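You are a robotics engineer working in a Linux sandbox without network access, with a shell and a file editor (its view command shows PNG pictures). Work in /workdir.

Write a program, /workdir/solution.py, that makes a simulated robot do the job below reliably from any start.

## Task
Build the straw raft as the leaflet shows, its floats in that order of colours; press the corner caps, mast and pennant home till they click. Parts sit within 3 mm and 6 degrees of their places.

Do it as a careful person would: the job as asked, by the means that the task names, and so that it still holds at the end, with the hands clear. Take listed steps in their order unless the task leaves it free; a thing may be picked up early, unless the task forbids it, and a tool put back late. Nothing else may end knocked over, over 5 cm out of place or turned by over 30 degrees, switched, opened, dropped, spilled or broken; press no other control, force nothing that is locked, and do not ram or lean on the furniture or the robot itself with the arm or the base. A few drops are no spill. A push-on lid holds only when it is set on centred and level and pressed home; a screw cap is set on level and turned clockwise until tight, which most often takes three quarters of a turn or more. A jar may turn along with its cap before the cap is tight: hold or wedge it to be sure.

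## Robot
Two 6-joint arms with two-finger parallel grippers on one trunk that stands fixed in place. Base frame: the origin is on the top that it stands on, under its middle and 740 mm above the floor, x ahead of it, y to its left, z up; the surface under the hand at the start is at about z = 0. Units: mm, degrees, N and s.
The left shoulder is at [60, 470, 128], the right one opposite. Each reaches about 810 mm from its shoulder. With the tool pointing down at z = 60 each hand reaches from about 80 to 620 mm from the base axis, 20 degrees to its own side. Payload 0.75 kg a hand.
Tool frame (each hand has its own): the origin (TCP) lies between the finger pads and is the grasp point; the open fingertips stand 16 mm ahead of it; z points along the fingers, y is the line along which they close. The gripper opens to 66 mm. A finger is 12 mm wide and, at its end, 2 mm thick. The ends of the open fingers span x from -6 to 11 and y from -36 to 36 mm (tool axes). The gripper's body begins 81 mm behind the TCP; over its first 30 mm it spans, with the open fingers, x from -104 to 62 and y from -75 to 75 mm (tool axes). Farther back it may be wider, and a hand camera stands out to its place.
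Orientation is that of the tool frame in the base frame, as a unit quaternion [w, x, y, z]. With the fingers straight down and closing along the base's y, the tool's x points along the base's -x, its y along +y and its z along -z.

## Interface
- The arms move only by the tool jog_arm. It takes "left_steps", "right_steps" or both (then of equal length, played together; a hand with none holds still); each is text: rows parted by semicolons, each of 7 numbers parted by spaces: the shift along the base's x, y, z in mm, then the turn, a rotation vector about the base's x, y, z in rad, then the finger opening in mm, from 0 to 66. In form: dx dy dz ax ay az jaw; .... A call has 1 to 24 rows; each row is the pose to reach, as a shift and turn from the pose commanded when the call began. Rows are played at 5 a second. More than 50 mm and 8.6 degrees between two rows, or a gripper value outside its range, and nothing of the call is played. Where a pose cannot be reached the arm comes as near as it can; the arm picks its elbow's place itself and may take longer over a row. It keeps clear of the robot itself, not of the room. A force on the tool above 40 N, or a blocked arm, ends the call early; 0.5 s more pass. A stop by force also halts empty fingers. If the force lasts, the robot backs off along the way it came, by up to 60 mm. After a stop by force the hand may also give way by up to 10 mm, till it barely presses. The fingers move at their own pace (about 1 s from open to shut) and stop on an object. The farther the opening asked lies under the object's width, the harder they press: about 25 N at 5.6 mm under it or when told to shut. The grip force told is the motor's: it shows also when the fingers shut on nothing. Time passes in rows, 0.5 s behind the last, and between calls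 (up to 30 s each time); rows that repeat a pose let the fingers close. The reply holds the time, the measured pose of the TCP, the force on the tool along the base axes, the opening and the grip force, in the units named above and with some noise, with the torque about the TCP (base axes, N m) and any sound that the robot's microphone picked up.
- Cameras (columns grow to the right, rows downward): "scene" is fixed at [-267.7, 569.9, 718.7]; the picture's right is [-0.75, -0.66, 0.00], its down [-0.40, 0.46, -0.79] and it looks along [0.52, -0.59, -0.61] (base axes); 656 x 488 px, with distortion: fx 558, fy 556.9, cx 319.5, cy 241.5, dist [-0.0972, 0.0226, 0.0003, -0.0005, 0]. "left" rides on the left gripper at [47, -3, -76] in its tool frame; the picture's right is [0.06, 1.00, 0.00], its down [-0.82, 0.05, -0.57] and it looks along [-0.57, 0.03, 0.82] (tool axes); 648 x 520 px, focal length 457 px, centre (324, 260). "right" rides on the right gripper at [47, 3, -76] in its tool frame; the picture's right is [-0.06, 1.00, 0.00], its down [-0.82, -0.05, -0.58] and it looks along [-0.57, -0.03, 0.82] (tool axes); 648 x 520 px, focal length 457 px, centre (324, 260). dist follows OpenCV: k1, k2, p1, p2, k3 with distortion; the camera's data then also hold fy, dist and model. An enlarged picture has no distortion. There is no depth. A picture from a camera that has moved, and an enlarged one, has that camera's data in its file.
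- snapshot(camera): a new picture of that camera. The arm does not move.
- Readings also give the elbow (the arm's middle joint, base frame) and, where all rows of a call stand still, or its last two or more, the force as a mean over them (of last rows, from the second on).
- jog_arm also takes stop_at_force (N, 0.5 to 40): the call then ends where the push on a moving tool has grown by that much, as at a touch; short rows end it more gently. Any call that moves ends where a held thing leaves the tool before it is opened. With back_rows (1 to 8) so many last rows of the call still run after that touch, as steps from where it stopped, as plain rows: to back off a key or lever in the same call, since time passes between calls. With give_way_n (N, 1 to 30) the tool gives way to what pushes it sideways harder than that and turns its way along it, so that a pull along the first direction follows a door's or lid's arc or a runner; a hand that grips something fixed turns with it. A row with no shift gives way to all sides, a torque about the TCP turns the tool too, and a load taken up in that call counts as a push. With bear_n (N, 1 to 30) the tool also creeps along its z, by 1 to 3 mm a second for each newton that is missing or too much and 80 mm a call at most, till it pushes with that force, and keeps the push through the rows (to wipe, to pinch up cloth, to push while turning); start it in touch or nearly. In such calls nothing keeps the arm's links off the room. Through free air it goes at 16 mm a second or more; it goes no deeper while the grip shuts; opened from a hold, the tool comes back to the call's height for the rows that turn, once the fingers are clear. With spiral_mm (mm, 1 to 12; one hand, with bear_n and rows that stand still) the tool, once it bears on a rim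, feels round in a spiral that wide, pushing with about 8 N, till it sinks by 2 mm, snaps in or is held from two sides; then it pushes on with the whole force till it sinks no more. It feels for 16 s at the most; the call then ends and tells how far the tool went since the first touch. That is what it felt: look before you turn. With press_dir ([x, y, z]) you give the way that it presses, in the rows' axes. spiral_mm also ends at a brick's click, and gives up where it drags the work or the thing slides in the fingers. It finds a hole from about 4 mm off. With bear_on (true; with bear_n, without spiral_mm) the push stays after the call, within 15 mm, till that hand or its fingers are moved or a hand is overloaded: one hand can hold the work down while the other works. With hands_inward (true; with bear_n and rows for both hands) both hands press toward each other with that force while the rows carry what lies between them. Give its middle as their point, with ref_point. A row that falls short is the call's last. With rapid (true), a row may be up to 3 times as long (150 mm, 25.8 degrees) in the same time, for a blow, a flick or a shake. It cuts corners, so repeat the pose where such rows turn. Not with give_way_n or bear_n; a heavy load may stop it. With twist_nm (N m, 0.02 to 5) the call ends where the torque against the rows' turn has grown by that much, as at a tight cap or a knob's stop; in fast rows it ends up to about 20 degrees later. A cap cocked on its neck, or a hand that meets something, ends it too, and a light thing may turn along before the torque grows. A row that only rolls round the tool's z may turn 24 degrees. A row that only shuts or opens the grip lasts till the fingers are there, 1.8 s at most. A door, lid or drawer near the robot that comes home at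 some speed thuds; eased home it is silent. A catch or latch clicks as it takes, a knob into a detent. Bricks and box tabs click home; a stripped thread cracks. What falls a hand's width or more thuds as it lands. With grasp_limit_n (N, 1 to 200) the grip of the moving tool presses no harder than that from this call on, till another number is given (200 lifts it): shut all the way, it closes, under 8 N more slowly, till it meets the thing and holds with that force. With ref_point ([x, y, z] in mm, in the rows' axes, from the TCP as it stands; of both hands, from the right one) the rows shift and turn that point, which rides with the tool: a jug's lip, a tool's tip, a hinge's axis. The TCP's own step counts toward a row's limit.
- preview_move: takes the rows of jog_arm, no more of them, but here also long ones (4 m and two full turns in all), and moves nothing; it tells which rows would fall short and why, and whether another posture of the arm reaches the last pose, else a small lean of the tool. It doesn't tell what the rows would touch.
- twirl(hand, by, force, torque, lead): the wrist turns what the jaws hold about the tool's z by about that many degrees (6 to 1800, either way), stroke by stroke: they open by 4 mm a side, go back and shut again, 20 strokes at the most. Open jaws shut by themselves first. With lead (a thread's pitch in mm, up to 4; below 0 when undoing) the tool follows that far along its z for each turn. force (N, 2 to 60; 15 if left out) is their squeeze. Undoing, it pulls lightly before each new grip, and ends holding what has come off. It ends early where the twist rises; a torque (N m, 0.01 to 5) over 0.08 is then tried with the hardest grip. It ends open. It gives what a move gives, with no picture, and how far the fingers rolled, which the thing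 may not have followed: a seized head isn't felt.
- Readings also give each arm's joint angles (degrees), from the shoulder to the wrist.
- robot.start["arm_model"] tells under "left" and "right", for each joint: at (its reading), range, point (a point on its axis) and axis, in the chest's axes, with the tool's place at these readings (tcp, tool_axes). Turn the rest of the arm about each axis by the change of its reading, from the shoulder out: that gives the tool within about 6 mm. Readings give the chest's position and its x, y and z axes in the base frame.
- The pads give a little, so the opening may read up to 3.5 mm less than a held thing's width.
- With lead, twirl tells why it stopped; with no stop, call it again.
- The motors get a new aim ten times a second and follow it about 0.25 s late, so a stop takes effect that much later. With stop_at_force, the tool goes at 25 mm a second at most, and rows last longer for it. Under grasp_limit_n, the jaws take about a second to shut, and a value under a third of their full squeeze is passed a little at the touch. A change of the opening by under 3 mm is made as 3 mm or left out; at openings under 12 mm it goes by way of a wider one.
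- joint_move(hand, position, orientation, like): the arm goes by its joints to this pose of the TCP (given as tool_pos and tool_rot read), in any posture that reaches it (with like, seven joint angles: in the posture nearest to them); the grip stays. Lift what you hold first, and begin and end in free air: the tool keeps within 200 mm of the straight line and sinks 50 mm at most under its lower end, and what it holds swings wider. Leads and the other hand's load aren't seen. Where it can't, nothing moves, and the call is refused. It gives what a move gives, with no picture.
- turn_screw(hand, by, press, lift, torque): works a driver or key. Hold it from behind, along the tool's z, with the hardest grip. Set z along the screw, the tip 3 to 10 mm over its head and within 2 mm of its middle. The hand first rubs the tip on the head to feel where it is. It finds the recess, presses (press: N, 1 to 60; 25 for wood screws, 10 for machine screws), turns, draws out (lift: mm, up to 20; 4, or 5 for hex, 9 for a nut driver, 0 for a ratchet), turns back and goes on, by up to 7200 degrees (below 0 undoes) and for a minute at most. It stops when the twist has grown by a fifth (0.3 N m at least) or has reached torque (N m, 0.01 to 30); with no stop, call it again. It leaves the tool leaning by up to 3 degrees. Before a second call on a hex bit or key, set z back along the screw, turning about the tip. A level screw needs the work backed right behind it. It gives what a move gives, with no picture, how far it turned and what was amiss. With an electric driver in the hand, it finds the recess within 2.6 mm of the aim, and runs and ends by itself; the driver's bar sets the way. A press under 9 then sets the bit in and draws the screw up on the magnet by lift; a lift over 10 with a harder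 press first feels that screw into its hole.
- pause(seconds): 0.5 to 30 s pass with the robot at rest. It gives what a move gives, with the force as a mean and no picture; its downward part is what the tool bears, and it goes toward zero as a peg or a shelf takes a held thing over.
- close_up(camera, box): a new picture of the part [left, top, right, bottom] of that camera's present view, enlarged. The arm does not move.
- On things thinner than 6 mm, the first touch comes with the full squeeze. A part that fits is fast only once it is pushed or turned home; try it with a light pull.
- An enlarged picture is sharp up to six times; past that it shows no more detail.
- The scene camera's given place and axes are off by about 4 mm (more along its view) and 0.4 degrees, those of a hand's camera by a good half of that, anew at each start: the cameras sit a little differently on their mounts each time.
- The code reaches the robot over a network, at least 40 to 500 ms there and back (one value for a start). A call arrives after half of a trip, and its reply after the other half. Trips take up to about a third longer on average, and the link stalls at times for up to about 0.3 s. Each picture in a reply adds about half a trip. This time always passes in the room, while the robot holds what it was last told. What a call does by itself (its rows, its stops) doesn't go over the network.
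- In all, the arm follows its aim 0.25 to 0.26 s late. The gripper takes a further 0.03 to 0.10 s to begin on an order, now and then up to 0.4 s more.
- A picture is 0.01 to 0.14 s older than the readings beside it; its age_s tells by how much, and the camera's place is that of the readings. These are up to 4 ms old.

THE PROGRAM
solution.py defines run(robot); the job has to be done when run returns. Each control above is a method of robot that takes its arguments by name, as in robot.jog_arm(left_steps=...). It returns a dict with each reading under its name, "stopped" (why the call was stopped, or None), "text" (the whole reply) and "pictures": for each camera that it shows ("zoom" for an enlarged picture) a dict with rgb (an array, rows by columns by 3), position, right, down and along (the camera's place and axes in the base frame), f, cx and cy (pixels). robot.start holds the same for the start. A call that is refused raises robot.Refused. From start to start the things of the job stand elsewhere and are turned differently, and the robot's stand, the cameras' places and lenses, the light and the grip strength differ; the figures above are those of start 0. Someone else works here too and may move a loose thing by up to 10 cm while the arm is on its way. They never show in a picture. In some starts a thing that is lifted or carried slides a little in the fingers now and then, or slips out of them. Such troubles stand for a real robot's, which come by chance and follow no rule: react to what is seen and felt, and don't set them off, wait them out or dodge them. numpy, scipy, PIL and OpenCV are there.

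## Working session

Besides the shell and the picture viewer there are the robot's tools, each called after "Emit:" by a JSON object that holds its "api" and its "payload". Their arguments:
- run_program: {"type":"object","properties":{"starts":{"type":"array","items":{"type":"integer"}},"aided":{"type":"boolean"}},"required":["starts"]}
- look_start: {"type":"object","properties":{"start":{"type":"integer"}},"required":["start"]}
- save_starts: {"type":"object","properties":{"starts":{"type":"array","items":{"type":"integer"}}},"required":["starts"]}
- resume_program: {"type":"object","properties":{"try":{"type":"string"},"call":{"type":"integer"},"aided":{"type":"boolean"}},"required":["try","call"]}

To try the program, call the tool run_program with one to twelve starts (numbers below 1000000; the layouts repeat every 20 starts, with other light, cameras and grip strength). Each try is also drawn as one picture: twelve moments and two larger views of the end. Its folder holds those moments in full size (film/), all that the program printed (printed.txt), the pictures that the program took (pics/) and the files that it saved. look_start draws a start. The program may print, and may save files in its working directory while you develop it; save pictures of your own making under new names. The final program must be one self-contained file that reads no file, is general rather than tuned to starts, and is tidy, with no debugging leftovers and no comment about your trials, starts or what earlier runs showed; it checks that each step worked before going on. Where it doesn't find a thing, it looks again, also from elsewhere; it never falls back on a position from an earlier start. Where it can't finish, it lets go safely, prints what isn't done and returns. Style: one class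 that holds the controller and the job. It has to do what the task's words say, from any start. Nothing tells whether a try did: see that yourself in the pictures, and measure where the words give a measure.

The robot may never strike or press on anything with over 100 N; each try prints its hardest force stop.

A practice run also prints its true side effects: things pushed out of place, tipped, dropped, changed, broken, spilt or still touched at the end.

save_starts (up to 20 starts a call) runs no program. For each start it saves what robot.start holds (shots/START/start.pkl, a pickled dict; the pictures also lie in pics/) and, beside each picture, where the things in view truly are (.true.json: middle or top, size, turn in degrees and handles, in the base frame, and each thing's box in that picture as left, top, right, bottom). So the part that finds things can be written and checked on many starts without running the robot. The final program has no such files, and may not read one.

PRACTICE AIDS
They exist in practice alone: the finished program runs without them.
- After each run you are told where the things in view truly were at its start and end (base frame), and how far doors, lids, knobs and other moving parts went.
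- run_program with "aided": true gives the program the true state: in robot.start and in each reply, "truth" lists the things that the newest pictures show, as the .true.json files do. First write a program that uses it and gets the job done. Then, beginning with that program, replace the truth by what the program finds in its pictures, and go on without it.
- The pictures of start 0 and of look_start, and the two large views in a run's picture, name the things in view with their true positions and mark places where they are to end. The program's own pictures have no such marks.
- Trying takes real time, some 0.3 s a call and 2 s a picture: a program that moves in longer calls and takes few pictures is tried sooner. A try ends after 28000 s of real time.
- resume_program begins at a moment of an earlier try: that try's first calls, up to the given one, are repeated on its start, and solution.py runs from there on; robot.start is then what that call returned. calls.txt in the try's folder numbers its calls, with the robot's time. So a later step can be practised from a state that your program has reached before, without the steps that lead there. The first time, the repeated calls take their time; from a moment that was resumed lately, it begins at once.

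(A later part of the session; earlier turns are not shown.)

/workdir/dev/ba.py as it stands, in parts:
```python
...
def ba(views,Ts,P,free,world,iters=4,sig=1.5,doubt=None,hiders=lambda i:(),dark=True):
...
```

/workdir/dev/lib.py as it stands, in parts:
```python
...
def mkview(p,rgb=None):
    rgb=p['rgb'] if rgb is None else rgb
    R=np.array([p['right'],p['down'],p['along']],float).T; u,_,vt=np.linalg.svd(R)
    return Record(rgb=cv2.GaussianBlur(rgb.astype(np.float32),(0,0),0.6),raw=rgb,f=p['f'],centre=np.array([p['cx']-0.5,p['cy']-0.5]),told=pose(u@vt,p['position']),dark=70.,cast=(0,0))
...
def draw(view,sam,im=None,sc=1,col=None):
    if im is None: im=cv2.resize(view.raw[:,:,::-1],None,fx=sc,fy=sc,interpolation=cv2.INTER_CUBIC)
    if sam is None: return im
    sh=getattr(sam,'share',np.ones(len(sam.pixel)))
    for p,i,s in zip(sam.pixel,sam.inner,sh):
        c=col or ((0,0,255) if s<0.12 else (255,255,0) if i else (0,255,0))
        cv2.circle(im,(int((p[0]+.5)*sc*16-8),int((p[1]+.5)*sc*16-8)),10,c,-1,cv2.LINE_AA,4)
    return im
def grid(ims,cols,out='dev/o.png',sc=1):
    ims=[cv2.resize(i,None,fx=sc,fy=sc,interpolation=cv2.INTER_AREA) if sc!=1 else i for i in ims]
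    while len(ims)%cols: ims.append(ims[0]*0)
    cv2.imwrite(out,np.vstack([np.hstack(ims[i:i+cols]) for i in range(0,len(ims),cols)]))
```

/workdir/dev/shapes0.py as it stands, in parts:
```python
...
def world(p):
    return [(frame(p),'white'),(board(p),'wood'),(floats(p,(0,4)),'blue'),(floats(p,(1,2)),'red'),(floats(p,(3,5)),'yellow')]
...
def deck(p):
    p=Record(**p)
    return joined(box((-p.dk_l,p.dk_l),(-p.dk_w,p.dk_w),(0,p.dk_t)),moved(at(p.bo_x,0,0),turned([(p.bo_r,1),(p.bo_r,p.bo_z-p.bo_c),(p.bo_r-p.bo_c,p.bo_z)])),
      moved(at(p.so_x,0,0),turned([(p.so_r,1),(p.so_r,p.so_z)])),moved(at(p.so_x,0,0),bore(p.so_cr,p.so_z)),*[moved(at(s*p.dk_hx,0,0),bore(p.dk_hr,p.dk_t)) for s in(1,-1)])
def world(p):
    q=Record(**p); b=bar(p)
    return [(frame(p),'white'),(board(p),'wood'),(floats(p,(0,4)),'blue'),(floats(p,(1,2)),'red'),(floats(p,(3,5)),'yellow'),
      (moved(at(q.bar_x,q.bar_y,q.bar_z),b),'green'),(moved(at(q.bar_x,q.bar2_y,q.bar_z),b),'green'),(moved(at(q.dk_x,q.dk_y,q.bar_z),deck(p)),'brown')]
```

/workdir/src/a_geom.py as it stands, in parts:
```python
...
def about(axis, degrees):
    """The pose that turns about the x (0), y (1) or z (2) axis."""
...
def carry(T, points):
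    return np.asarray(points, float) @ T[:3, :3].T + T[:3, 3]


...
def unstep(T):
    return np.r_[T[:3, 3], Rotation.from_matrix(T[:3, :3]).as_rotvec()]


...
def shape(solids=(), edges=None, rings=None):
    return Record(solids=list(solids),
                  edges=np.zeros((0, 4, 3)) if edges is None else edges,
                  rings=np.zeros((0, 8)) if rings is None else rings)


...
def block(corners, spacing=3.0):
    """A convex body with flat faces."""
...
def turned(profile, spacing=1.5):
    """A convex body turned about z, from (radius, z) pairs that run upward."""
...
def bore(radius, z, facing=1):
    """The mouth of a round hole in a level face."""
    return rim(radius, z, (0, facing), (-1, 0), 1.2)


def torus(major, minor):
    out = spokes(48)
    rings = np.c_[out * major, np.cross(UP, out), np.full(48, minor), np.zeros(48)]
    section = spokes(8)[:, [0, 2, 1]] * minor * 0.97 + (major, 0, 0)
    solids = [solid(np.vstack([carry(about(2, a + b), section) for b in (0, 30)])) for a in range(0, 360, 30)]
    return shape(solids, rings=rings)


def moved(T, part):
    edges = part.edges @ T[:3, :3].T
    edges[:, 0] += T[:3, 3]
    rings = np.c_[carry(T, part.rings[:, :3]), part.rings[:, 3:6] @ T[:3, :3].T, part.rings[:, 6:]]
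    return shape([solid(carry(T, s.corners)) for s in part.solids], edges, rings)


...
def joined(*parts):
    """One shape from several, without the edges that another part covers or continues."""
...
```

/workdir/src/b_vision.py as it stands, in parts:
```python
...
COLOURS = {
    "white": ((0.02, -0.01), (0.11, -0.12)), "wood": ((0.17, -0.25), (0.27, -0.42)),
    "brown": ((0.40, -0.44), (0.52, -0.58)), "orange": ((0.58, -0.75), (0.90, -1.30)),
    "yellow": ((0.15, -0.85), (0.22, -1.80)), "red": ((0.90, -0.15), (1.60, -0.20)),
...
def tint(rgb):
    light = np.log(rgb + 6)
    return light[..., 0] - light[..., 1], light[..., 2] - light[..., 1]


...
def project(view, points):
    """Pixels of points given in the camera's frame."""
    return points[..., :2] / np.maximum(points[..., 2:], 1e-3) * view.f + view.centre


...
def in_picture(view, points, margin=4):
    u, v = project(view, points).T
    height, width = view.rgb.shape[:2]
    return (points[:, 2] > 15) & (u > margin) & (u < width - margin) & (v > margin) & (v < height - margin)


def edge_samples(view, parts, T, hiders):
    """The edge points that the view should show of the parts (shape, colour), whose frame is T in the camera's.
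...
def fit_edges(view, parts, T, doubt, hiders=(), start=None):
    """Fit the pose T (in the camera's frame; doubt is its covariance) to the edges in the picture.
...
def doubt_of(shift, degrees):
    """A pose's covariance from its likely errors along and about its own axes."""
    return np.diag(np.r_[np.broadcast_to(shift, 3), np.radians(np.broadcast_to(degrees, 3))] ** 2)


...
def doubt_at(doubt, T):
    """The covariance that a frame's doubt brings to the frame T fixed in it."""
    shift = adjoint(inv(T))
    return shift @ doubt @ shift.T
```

View /workdir/dev/o.png

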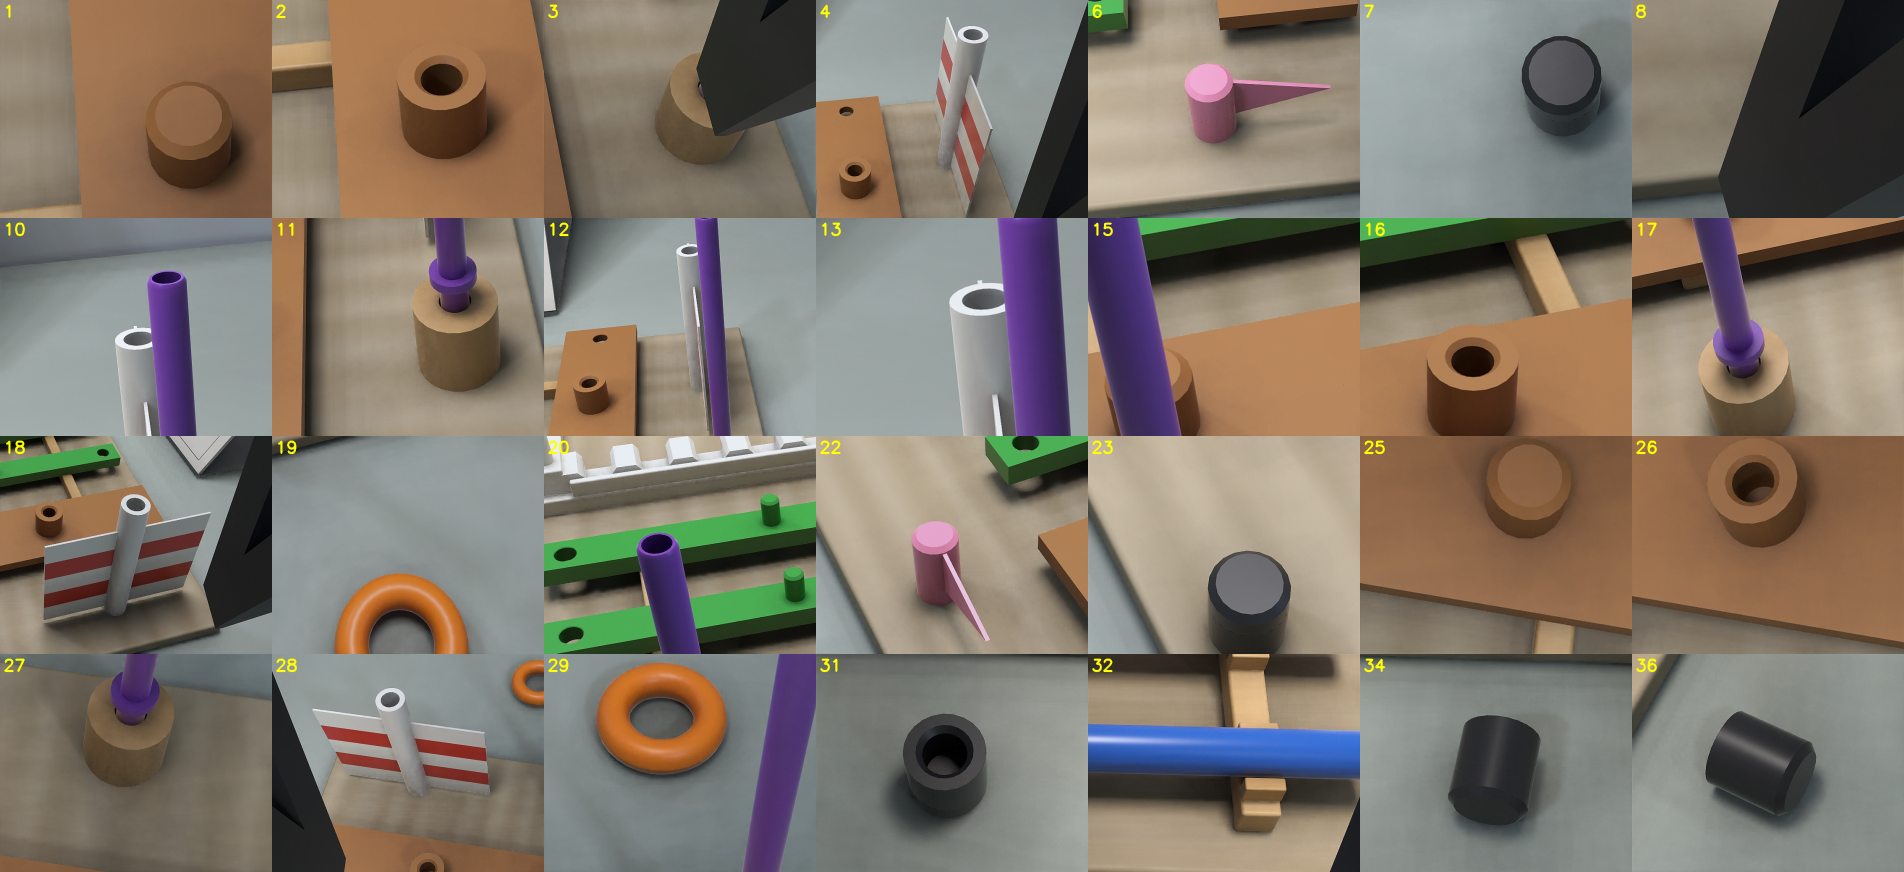

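View /workdir/dev/o2.png

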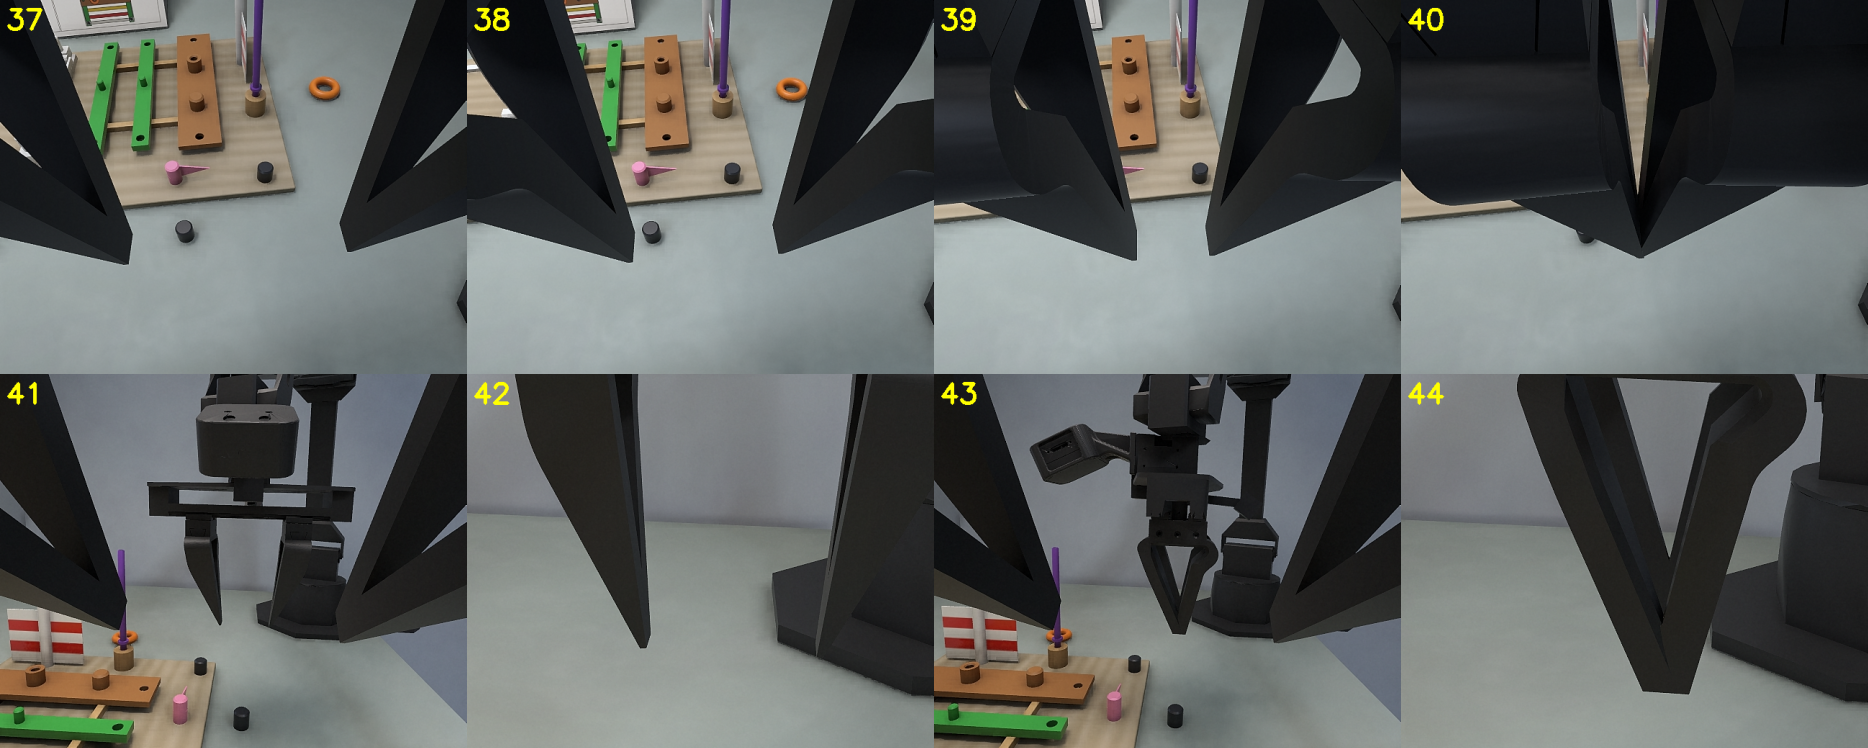

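```bash
cd /workdir && cat > dev/t10.py <<'E'
exec(open('dev/lib.py').read()); exec(open('dev/shapes0.py').read()); exec(open('dev/ba.py').read())
P=json.load(open('dev/P1.json')); W=world(P)
D=pickle.load(open('runs/006_start22/exp2.pkl','rb'))['data']
F=at(380,100,8.6); cams={}; ims=[]
for i,d in enumerate(D):
    if d['tag'] in('wide','finger','body'):
        v=mkview(d['pic']); T=inv(v.told)@F; r=fit_edges(v,W,T,doubt_at(doubt_of(6,2.5),T)); r=fit_edges(v,W,r.pose,doubt_at(doubt_of(1,.5),T))
        cur=r.pose; print(i,d['h'],r.count,round(r.match,2),unstep(inv(v.told)@F@inv(cur))*[1,1,1,57,57,57], np.sqrt(np.diag(np.linalg.inv(r.info+1e-6*np.eye(6))))*[1,1,1,57,57,57]); ims.append(draw(v,r.samples))
    cams[i]=cur
pickle.dump(cams,open('dev/cams2.pkl','wb')); grid(ims,4,sc=.72)
E
python3 dev/t10.py
```

```text
0 right 585 0.55 [ 7.41 -3.13 -4.79 -0.72  0.48  3.3 ] [0.35 0.12 0.62 0.18 0.15 0.07]
5 right 716 0.65 [ 8.66 -3.51 -6.65  0.02  0.61  3.48] [0.49 0.11 0.52 0.16 0.12 0.07]
9 right 512 0.46 [ 8.06 -1.89 -8.74  0.41  0.51  3.41] [0.72 0.27 0.58 0.18 0.16 0.11]
14 right 1705 0.57 [ 7.39  0.71  0.14 -1.85 -2.71  0.97] [0.16 0.79 0.43 0.12 0.13 0.06]
21 right 1561 0.6 [ 9.58  1.42  0.49 -2.48 -1.51  1.95] [0.33 0.59 0.33 0.1  0.11 0.08]
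24 right 324 0.55 [ 0.21 -1.23 -6.18  2.11 -0.15  2.66] [0.26 0.15 1.78 0.41 0.36 0.06]
30 left 236 0.75 [-2.7   0.8  -0.13  0.12  0.07  0.24] [1.16 0.18 1.09 0.24 0.13 0.25]
33 left 380 0.49 [-0.99  1.03  0.73  0.1   0.08  0.47] [0.29 0.12 0.34 0.08 0.29 0.1 ]
35 left 499 0.61 [-0.4   0.21  0.6   0.22 -0.06  0.43] [0.56 0.58 0.7  0.12 0.13 0.1 ]
37 right 747 0.55 [ 7.92 -4.15 -7.48  0.68  0.76  3.38] [0.92 0.24 0.77 0.23 0.17 0.1 ]
38 right 464 0.35 [ 8.25 -3.92 -7.32  0.66  0.72  3.38] [1.03 0.2  0.94 0.18 0.17 0.1 ]
39 right 178 0.16 [ 3.56 -3.76 -1.49  0.07  1.67  4.08] [1.66 0.29 4.2  0.9  0.27 0.11]
40 right 0 0.0 [-0.   -0.07  0.03  0.12 -0.   -0.  ] [ 1000.    1000.    1000.   33218.5  54358.04 49393.99]
41 left 419 0.74 [-0.47 -0.12 -0.67  0.22 -0.04  0.47] [1.04 0.79 1.12 0.17 0.22 0.27]
43 left 422 0.75 [-0.73  0.28 -0.45  0.22 -0.02  0.49] [1.04 0.78 1.09 0.17 0.21 0.26]
```

View /workdir/dev/o.png

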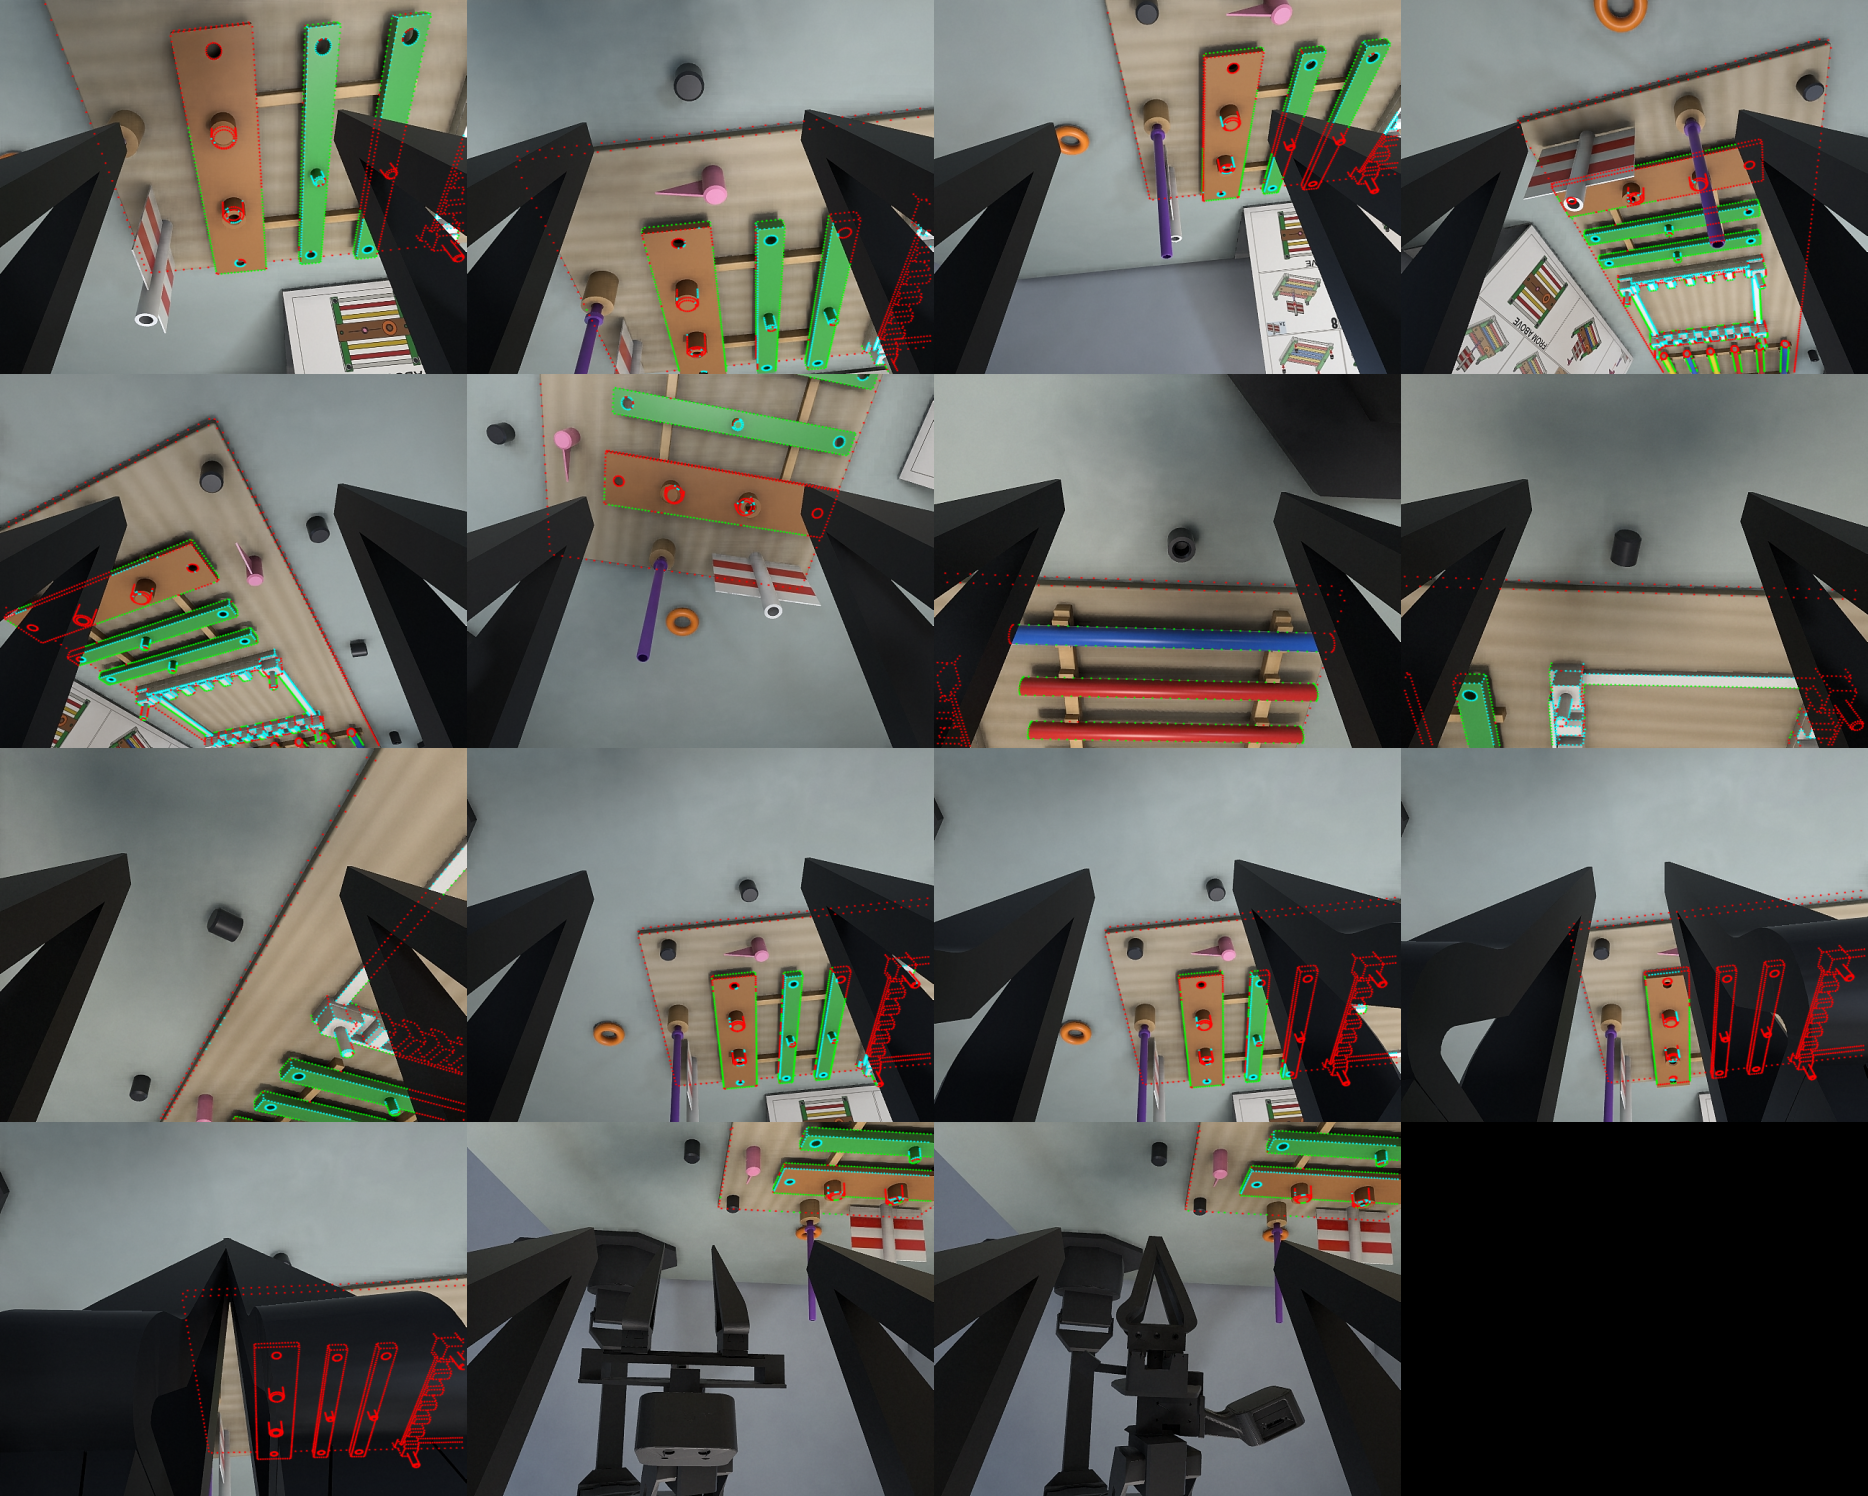

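```bash
cd /workdir && cat > dev/t11.py <<'E'
exec(open('dev/lib.py').read())
D=pickle.load(open('runs/006_start22/exp2.pkl','rb'))['data']; cams=pickle.load(open('dev/cams2.pkl','rb'))
pts=dict(deck=(5,-268,14.6),deck2=(-60,-268,14.6),deck3=(70,-268,14.6),boll=(-36,-268,29),board=(-100,-300,0),board2=(-60,-235,0),table=(-190,-300,-8.6),bar=(-40,-205,16.6),pen=(-130,-240,24),stand=(-52,-335,20),ring=(-8,-442,2.4))
for i in (0,5,9,14,21,24,37,41):
    v=mkview(D[i]['pic']); s=''
    for k,p in pts.items():
        c=carry(cams[i],[p])
        if in_picture(v,c)[0]:
            u,w=project(v,c)[0].astype(int); rgb=v.rgb[w-1:w+2,u-1:u+2].mean((0,1)); s+=f' {k}{rgb.round().astype(int)}{np.array(tint(rgb))}'
    print(i,s)
E
python3 dev/t11.py; cat dev/col.py
```

```text
0  deck[170 122  83][ 0.32 -0.36] deck2[145 106  76][ 0.3  -0.31] deck3[174 123  79][ 0.34 -0.41] boll[161 117  82][ 0.31 -0.34] board[114 106  92][ 0.07 -0.13] board2[132 120 104][ 0.09 -0.14] bar[102 188 109][-0.59 -0.52] stand[82 70 52][ 0.15 -0.26]
5  deck[167 117  75][ 0.34 -0.41] deck2[167 118  80][ 0.33 -0.37] deck3[165 116  74][ 0.34 -0.42] boll[171 122  81][ 0.33 -0.38] board[142 130 111][ 0.08 -0.15] board2[145 132 113][ 0.09 -0.15] table[119 132 133][-0.1   0.01] bar[ 78 179  87][-0.78 -0.69] pen[241 162 202][0.39 0.22] stand[84 65 43][ 0.23 -0.37] ring[ 8 10 11][-0.1   0.08]
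9  deck[177 125  81][ 0.33 -0.41] deck2[175 126  86][ 0.32 -0.37] deck3[178 125  80][ 0.34 -0.43] boll[181 130  86][ 0.32 -0.39] board[167 155 134][ 0.08 -0.14] board2[145 132 112][ 0.09 -0.15] bar[ 81 182  89][-0.78 -0.69] pen[236 165 205][0.34 0.21] stand[101  80  53][ 0.22 -0.38] ring[44 44 42][-0.   -0.04]
14  deck[169 122  84][ 0.31 -0.36] deck2[164 120  84][ 0.3  -0.33] deck3[169 121  80][ 0.32 -0.39] boll[140 103 106][0.3  0.03] board[34 36 38][-0.05  0.05] board2[169 122  84][ 0.31 -0.35] table[155 166 166][-0.06 -0.  ] bar[ 65  44 111][0.35 0.85] pen[33 34 37][-0.03  0.07] stand[152 134 110][ 0.12 -0.19]
21  deck[152 106  68][ 0.34 -0.42] deck2[150 106  71][ 0.33 -0.38] deck3[12 14 17][-0.1   0.14] boll[155 109  71][ 0.33 -0.4 ] board[150 138 119][ 0.08 -0.14] board2[156 112  74][ 0.32 -0.39] table[144 154 153][-0.07 -0.  ] bar[ 67 158  75][-0.8 -0.7] pen[217 146 184][0.38 0.23] stand[29 31 32][-0.06  0.02]
24  deck[134  95  66][ 0.33 -0.33] deck2[131  92  64][ 0.33 -0.34] deck3[151 107  71][ 0.33 -0.37] boll[131  94  65][ 0.32 -0.35] board[119 109  94][ 0.08 -0.14] board2[116 107  92][ 0.08 -0.14] table[149 160 160][-0.07  0.  ] bar[115 178 120][-0.42 -0.38] pen[224 147 185][0.41 0.22] stand[88 79 64][ 0.1  -0.19] ring[192 115  60][ 0.5 -0.6]
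37  deck[156 109  70][ 0.34 -0.41] deck2[156 111  74][ 0.33 -0.38] deck3[152 106  66][ 0.35 -0.43] boll[158 112  74][ 0.33 -0.39] board[153 141 122][ 0.08 -0.14] board2[129 118 101][ 0.09 -0.15] table[150 161 160][-0.06 -0.  ] bar[ 71 163  78][-0.79 -0.69] pen[223 151 189][0.37 0.22] stand[86 67 44][ 0.23 -0.38] ring[199 117  53][ 0.51 -0.73]
41  deck[167 112  67][ 0.38 -0.48] deck2[168 114  68][ 0.37 -0.48] boll[170 115  70][ 0.37 -0.47] board[159 142 116][ 0.11 -0.19] board2[ 88 160  81][-0.57 -0.64] table[127 135 131][-0.06 -0.03] bar[ 70 168  73][-0.83 -0.79] pen[230 142 174][0.47 0.2 ] stand[114 104  89][ 0.08 -0.15] ring[196 121  71][ 0.46 -0.5 ]
import pickle,numpy as np,cv2
tiles=[]
for s in range(0,20):
    d=pickle.load(open(f'shots/{s}/start.pkl','rb'))
    for c in ('right',) if s%2==0 else ('left',):
        im=cv2.GaussianBlur(d['pictures'][c]['rgb'].astype(np.float32),(0,0),1.0)
        L=np.log(im+6); a=L[...,0]-L[...,1]; b=L[...,2]-L[...,1]
        u=np.clip((a+1.3)*100,0,299).astype(int).ravel(); v=np.clip((1.2-b)*100,0,299).astype(int).ravel()
        n=np.zeros((300,300)); S=np.zeros((300,300,3)); np.add.at(n,(v,u),1); np.add.at(S,(v,u),im.reshape(-1,3))
        t=S/np.maximum(n,1)[...,None]; w=np.clip(np.log1p(n)/3.5,0,1)[...,None]*(n>4)[...,None]
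        t=(t*w+255*(1-w)).astype(np.uint8)[:,:,::-1].copy()
        for k in (-1,-.5,0,.5,1):
            cv2.line(t,(int((k+1.3)*100),0),(int((k+1.3)*100),299),(200,200,200) if k else (0,0,0),1); cv2.line(t,(0,int((1.2-k)*100)),(299,int((1.2-k)*100)),(200,200,200) if k else (0,0,0),1)
        cv2.putText(t,f'{s}{c[0]}',(5,20),0,0.6,(0,0,0),2); tiles.append(t)
cv2.imwrite('dev/o.png',np.vstack([np.hstack(tiles[i:i+5]) for i in (0,5,10,15)]))
```

```bash
cd /workdir
sed -i 's/"white": ((0.02, -0.01), (0.11, -0.12)), "wood": ((0.17, -0.25), (0.27, -0.42)),/"white": ((-0.04, 0.02), (0.05, -0.06)), "wood": ((0.10, -0.16), (0.22, -0.36)),/; s/"brown": ((0.40, -0.44), (0.52, -0.58))/"brown": ((0.31, -0.33), (0.52, -0.58))/' src/b_vision.py
cat > dev/shapes1.py <<'E'
P2=dict(cap_r=8,cap_h=17,cap_c=1.5,cap_b=4.3,cap_m=5.3,c1x=-190,c1y=-248,c2x=-138,c2y=-331,c3x=-186,c3y=252,tz=-8.6,
 ring_R=14,ring_r=5.5,ring_x=-8,ring_y=-428,
 ms_x=-40,ms_y=-335,ms_r=12,ms_z=20,m_r=4,m_z=150,m_c=1,m_c0=24,m_c1=27,m_cr=6.5,m_b=2.8,m_tx=0,m_ty=0,
 s_x=55,s_y=-330,s_r=7,s_h=90,s_b=4.6,s_w=46,s_t=0.6,s_z0=6,s_z1=72,
 p_x=-130,p_y=-240,p_r=7,p_h=24,p_c=1.2,p_l=36,p_z0=3,p_z1=22,p_zt=12,p_t=0.7,so_x=20.7,so_r=8,so_z=22,so_cr=5.3,so_br=4.3,so_cz=1.5,bo_x=-41.5,bo_r=8,bo_z=21,bo_c=1.5)
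def cap(p): return joined(turned([(p.cap_r,0),(p.cap_r,p.cap_h-p.cap_c),(p.cap_r-p.cap_c,p.cap_h)]),bore(p.cap_m,0,-1))
def world2(P):
    p=Record(**P)
    mast=joined(turned([(p.m_r,p.ms_z-3),(p.m_r,p.m_z-p.m_c),(p.m_r-p.m_c,p.m_z)],3),turned([(p.m_cr,p.m_c0),(p.m_cr,p.m_c1)]))
    sail=joined(turned([(p.s_r,0),(p.s_r,p.s_h)],3),bore(p.s_b,p.s_h),box((-p.s_w,p.s_w),(-p.s_t,p.s_t),(p.s_z0,p.s_z1)))
    pen=joined(turned([(p.p_r,0),(p.p_r,p.p_h-p.p_c),(p.p_r-p.p_c,p.p_h)]),block([(s*p.p_t,-y,z) for s in(1,-1) for y,z in((6,p.p_z0),(6,p.p_z1),(p.p_l,p.p_zt))],1.5))
    return [(moved(at(p.c1x,p.c1y,p.tz),cap(p)),'black'),(moved(at(p.c2x,p.c2y,0),cap(p)),'black'),(moved(at(p.c3x,p.c3y,p.tz+p.cap_h)@about(0,180),cap(p)),'black'),
      (moved(at(p.ring_x,p.ring_y,p.tz+p.ring_r),torus(p.ring_R,p.ring_r)),'orange'),
      (moved(at(p.ms_x,p.ms_y,0),turned([(p.ms_r,0),(p.ms_r,p.ms_z)])),'any'),(moved(at(p.ms_x,p.ms_y,0)@about(0,p.m_tx)@about(1,p.m_ty),mast),'purple'),
      (moved(at(p.s_x,p.s_y,0),sail),'any'),(moved(at(p.p_x,p.p_y,0),pen),'pink'),(moved(at(P['dk_x'],P['dk_y'],P['bar_z']),deck(P)),'brown')]
_like=likeness
def likeness(view,rgb,colour): return np.full(rgb.shape[:-1],0.6) if colour=='any' else _like(view,rgb,colour)
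E
cat > dev/t12.py <<'E'
exec(open('dev/lib.py').read()); exec(open('dev/shapes0.py').read()); exec(open('dev/ba.py').read()); exec(open('dev/shapes1.py').read())
P={**json.load(open('dev/P1.json')),**P2}
D=pickle.load(open('runs/006_start22/exp2.pkl','rb'))['data']; cams=pickle.load(open('dev/cams2.pkl','rb'))
W=world2(P); ims=[]
for i in [1,2,4,6,7,10,11,12,17,18,19,20,22,23,26,27,28,29,31,13]:
    v=mkview(D[i]['pic']); s=edge_samples(v,W,cams[i],()); im=draw(v,s)[::-1,::-1].copy(); cv2.putText(im,str(i),(8,40),0,1.3,(0,255,255),3); ims.append(im)
grid(ims,5,sc=.6)
E
python3 dev/t10.py >/dev/null; python3 dev/t12.py
```

```text
(no output)
```

View /workdir/dev/o.png

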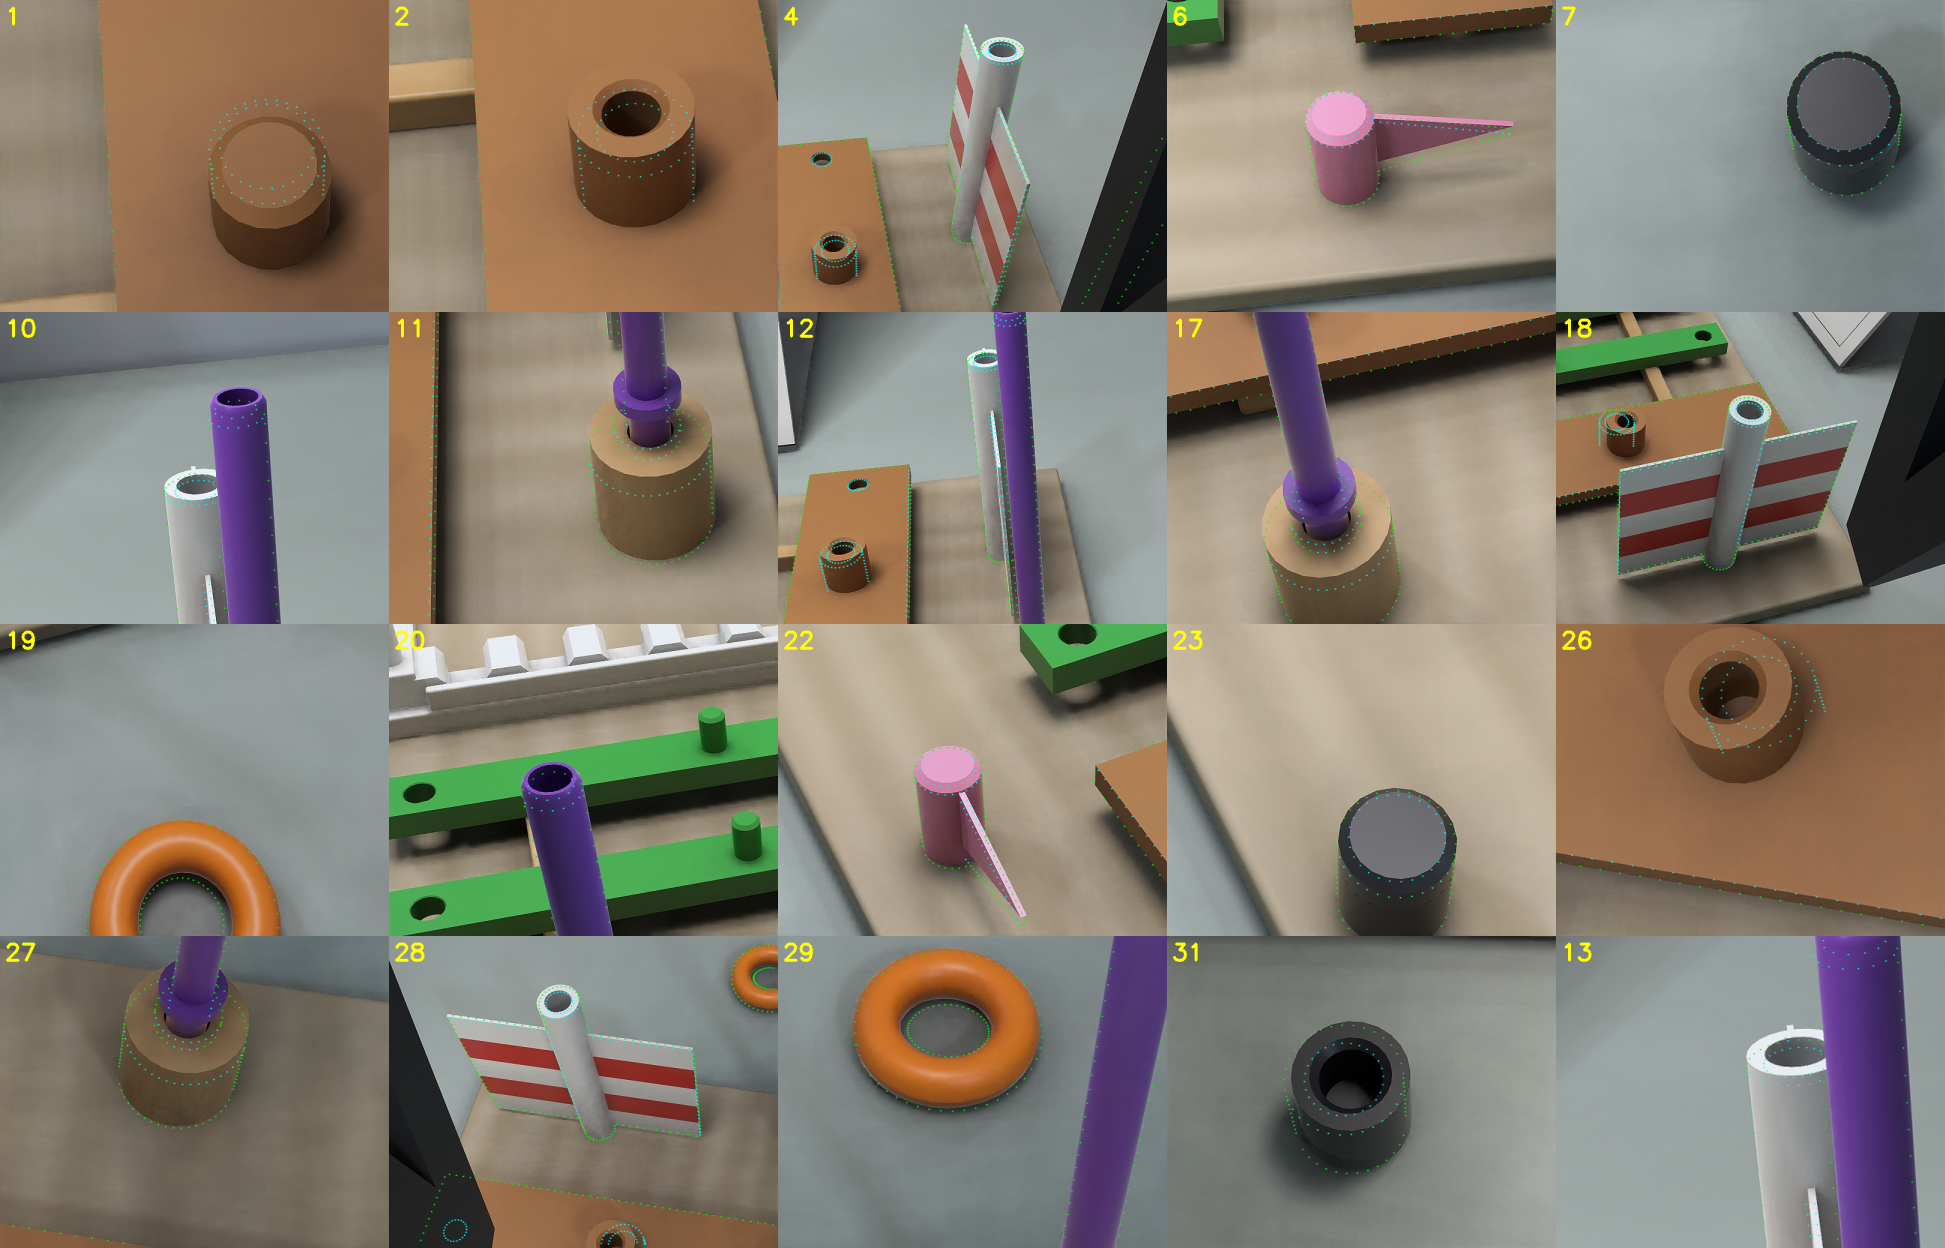

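```bash
cd /workdir && cat > dev/t13.py <<'E'
exec(open('dev/lib.py').read()); exec(open('dev/shapes0.py').read()); exec(open('dev/ba.py').read()); exec(open('dev/shapes1.py').read())
P={**json.load(open('dev/P1.json')),**P2}
P.update(so_x=25,bo_x=-45,ms_z=22,m_c0=28,m_c1=32,m_z=151,ring_R=14.5,ring_r=5,ms_r=11.5)
D=pickle.load(open('runs/006_start22/exp2.pkl','rb'))['data']; cams=pickle.load(open('dev/cams2.pkl','rb'))
idx=[1,2,4,6,7,10,11,12,17,18,19,20,22,23,26,27,28,29,31,13,25,16]
V=[mkview(D[i]['pic']) for i in idx]
groups=[(0,1,2),(3,),(4,5),(6,),(7,),(8,)]
frees=['cap_r cap_h cap_c cap_m c1x c1y c2x c2y c3x c3y','ring_R ring_r ring_x ring_y','ms_x ms_y ms_r ms_z m_r m_z m_c m_c0 m_c1 m_cr m_tx m_ty','s_x s_y s_r s_h s_b s_w s_t s_z0 s_z1','p_x p_y p_r p_h p_c p_l p_z0 p_z1 p_zt p_t','so_x so_r so_z so_cr bo_x bo_r bo_z bo_c']
ims=[None]*len(V)
for g,fr in zip(groups,frees):
    wf=lambda P:[world2(P)[k] for k in g]
    use=[n for n,i in enumerate(idx) if len(edge_samples(V[n],wf(P),cams[i],()).place)>20]
    Ts=[cams[idx[n]] for n in use]
    for dd in (1.5,.7,.4,.4):
        Ts=[cams[idx[n]] for n in use]
        P=ba([V[n] for n in use],Ts,P,fr.split(),wf,iters=2,doubt=doubt_of(dd,.05),dark=False,sig=3)
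    for n in use: ims[n]=draw(V[n],V[n].res.samples,ims[n])
json.dump(P,open('dev/P2.json','w'))
grid([im[::-1,::-1] for im in ims if im is not None][:20],5,sc=.6)
E
time python3 dev/t13.py | grep -v match | awk 'NR%4==0'
```

```text
cap_r=7.98 cap_h=17.14 cap_c=1.50 cap_m=5.56 c1x=-190.07? c1y=-248.00? c2x=-138.07? c2y=-331.13? c3x=-185.97? c3y=252.02?
ring_R=14.53 ring_r=4.82 ring_x=-7.99? ring_y=-428.27?
ms_x=-40.08? ms_y=-335.26 ms_r=11.54 ms_z=22.40? m_r=4.00 m_z=151.47? m_c=1.08 m_c0=28.23? m_c1=32.29? m_cr=6.49 m_tx=0.03 m_ty=0.01
s_x=54.87? s_y=-330.06 s_r=7.24 s_h=90.07 s_b=4.61 s_w=46.09 s_t=0.55 s_z0=3.93? s_z1=72.04
p_x=-130.10? p_y=-239.85? p_r=6.97 p_h=24.19 p_c=1.49 p_l=36.11 p_z0=2.86? p_z1=22.35 p_zt=14.07 p_t=0.65
so_x=25.11 so_r=8.21 so_z=21.99 so_cr=5.45 bo_x=-45.18? bo_r=8.02 bo_z=21.94 bo_c=1.56<string>:27: RuntimeWarning: invalid value encountered in scalar divide

real	0m24.155s
user	0m27.920s
sys	0m0.244s
```

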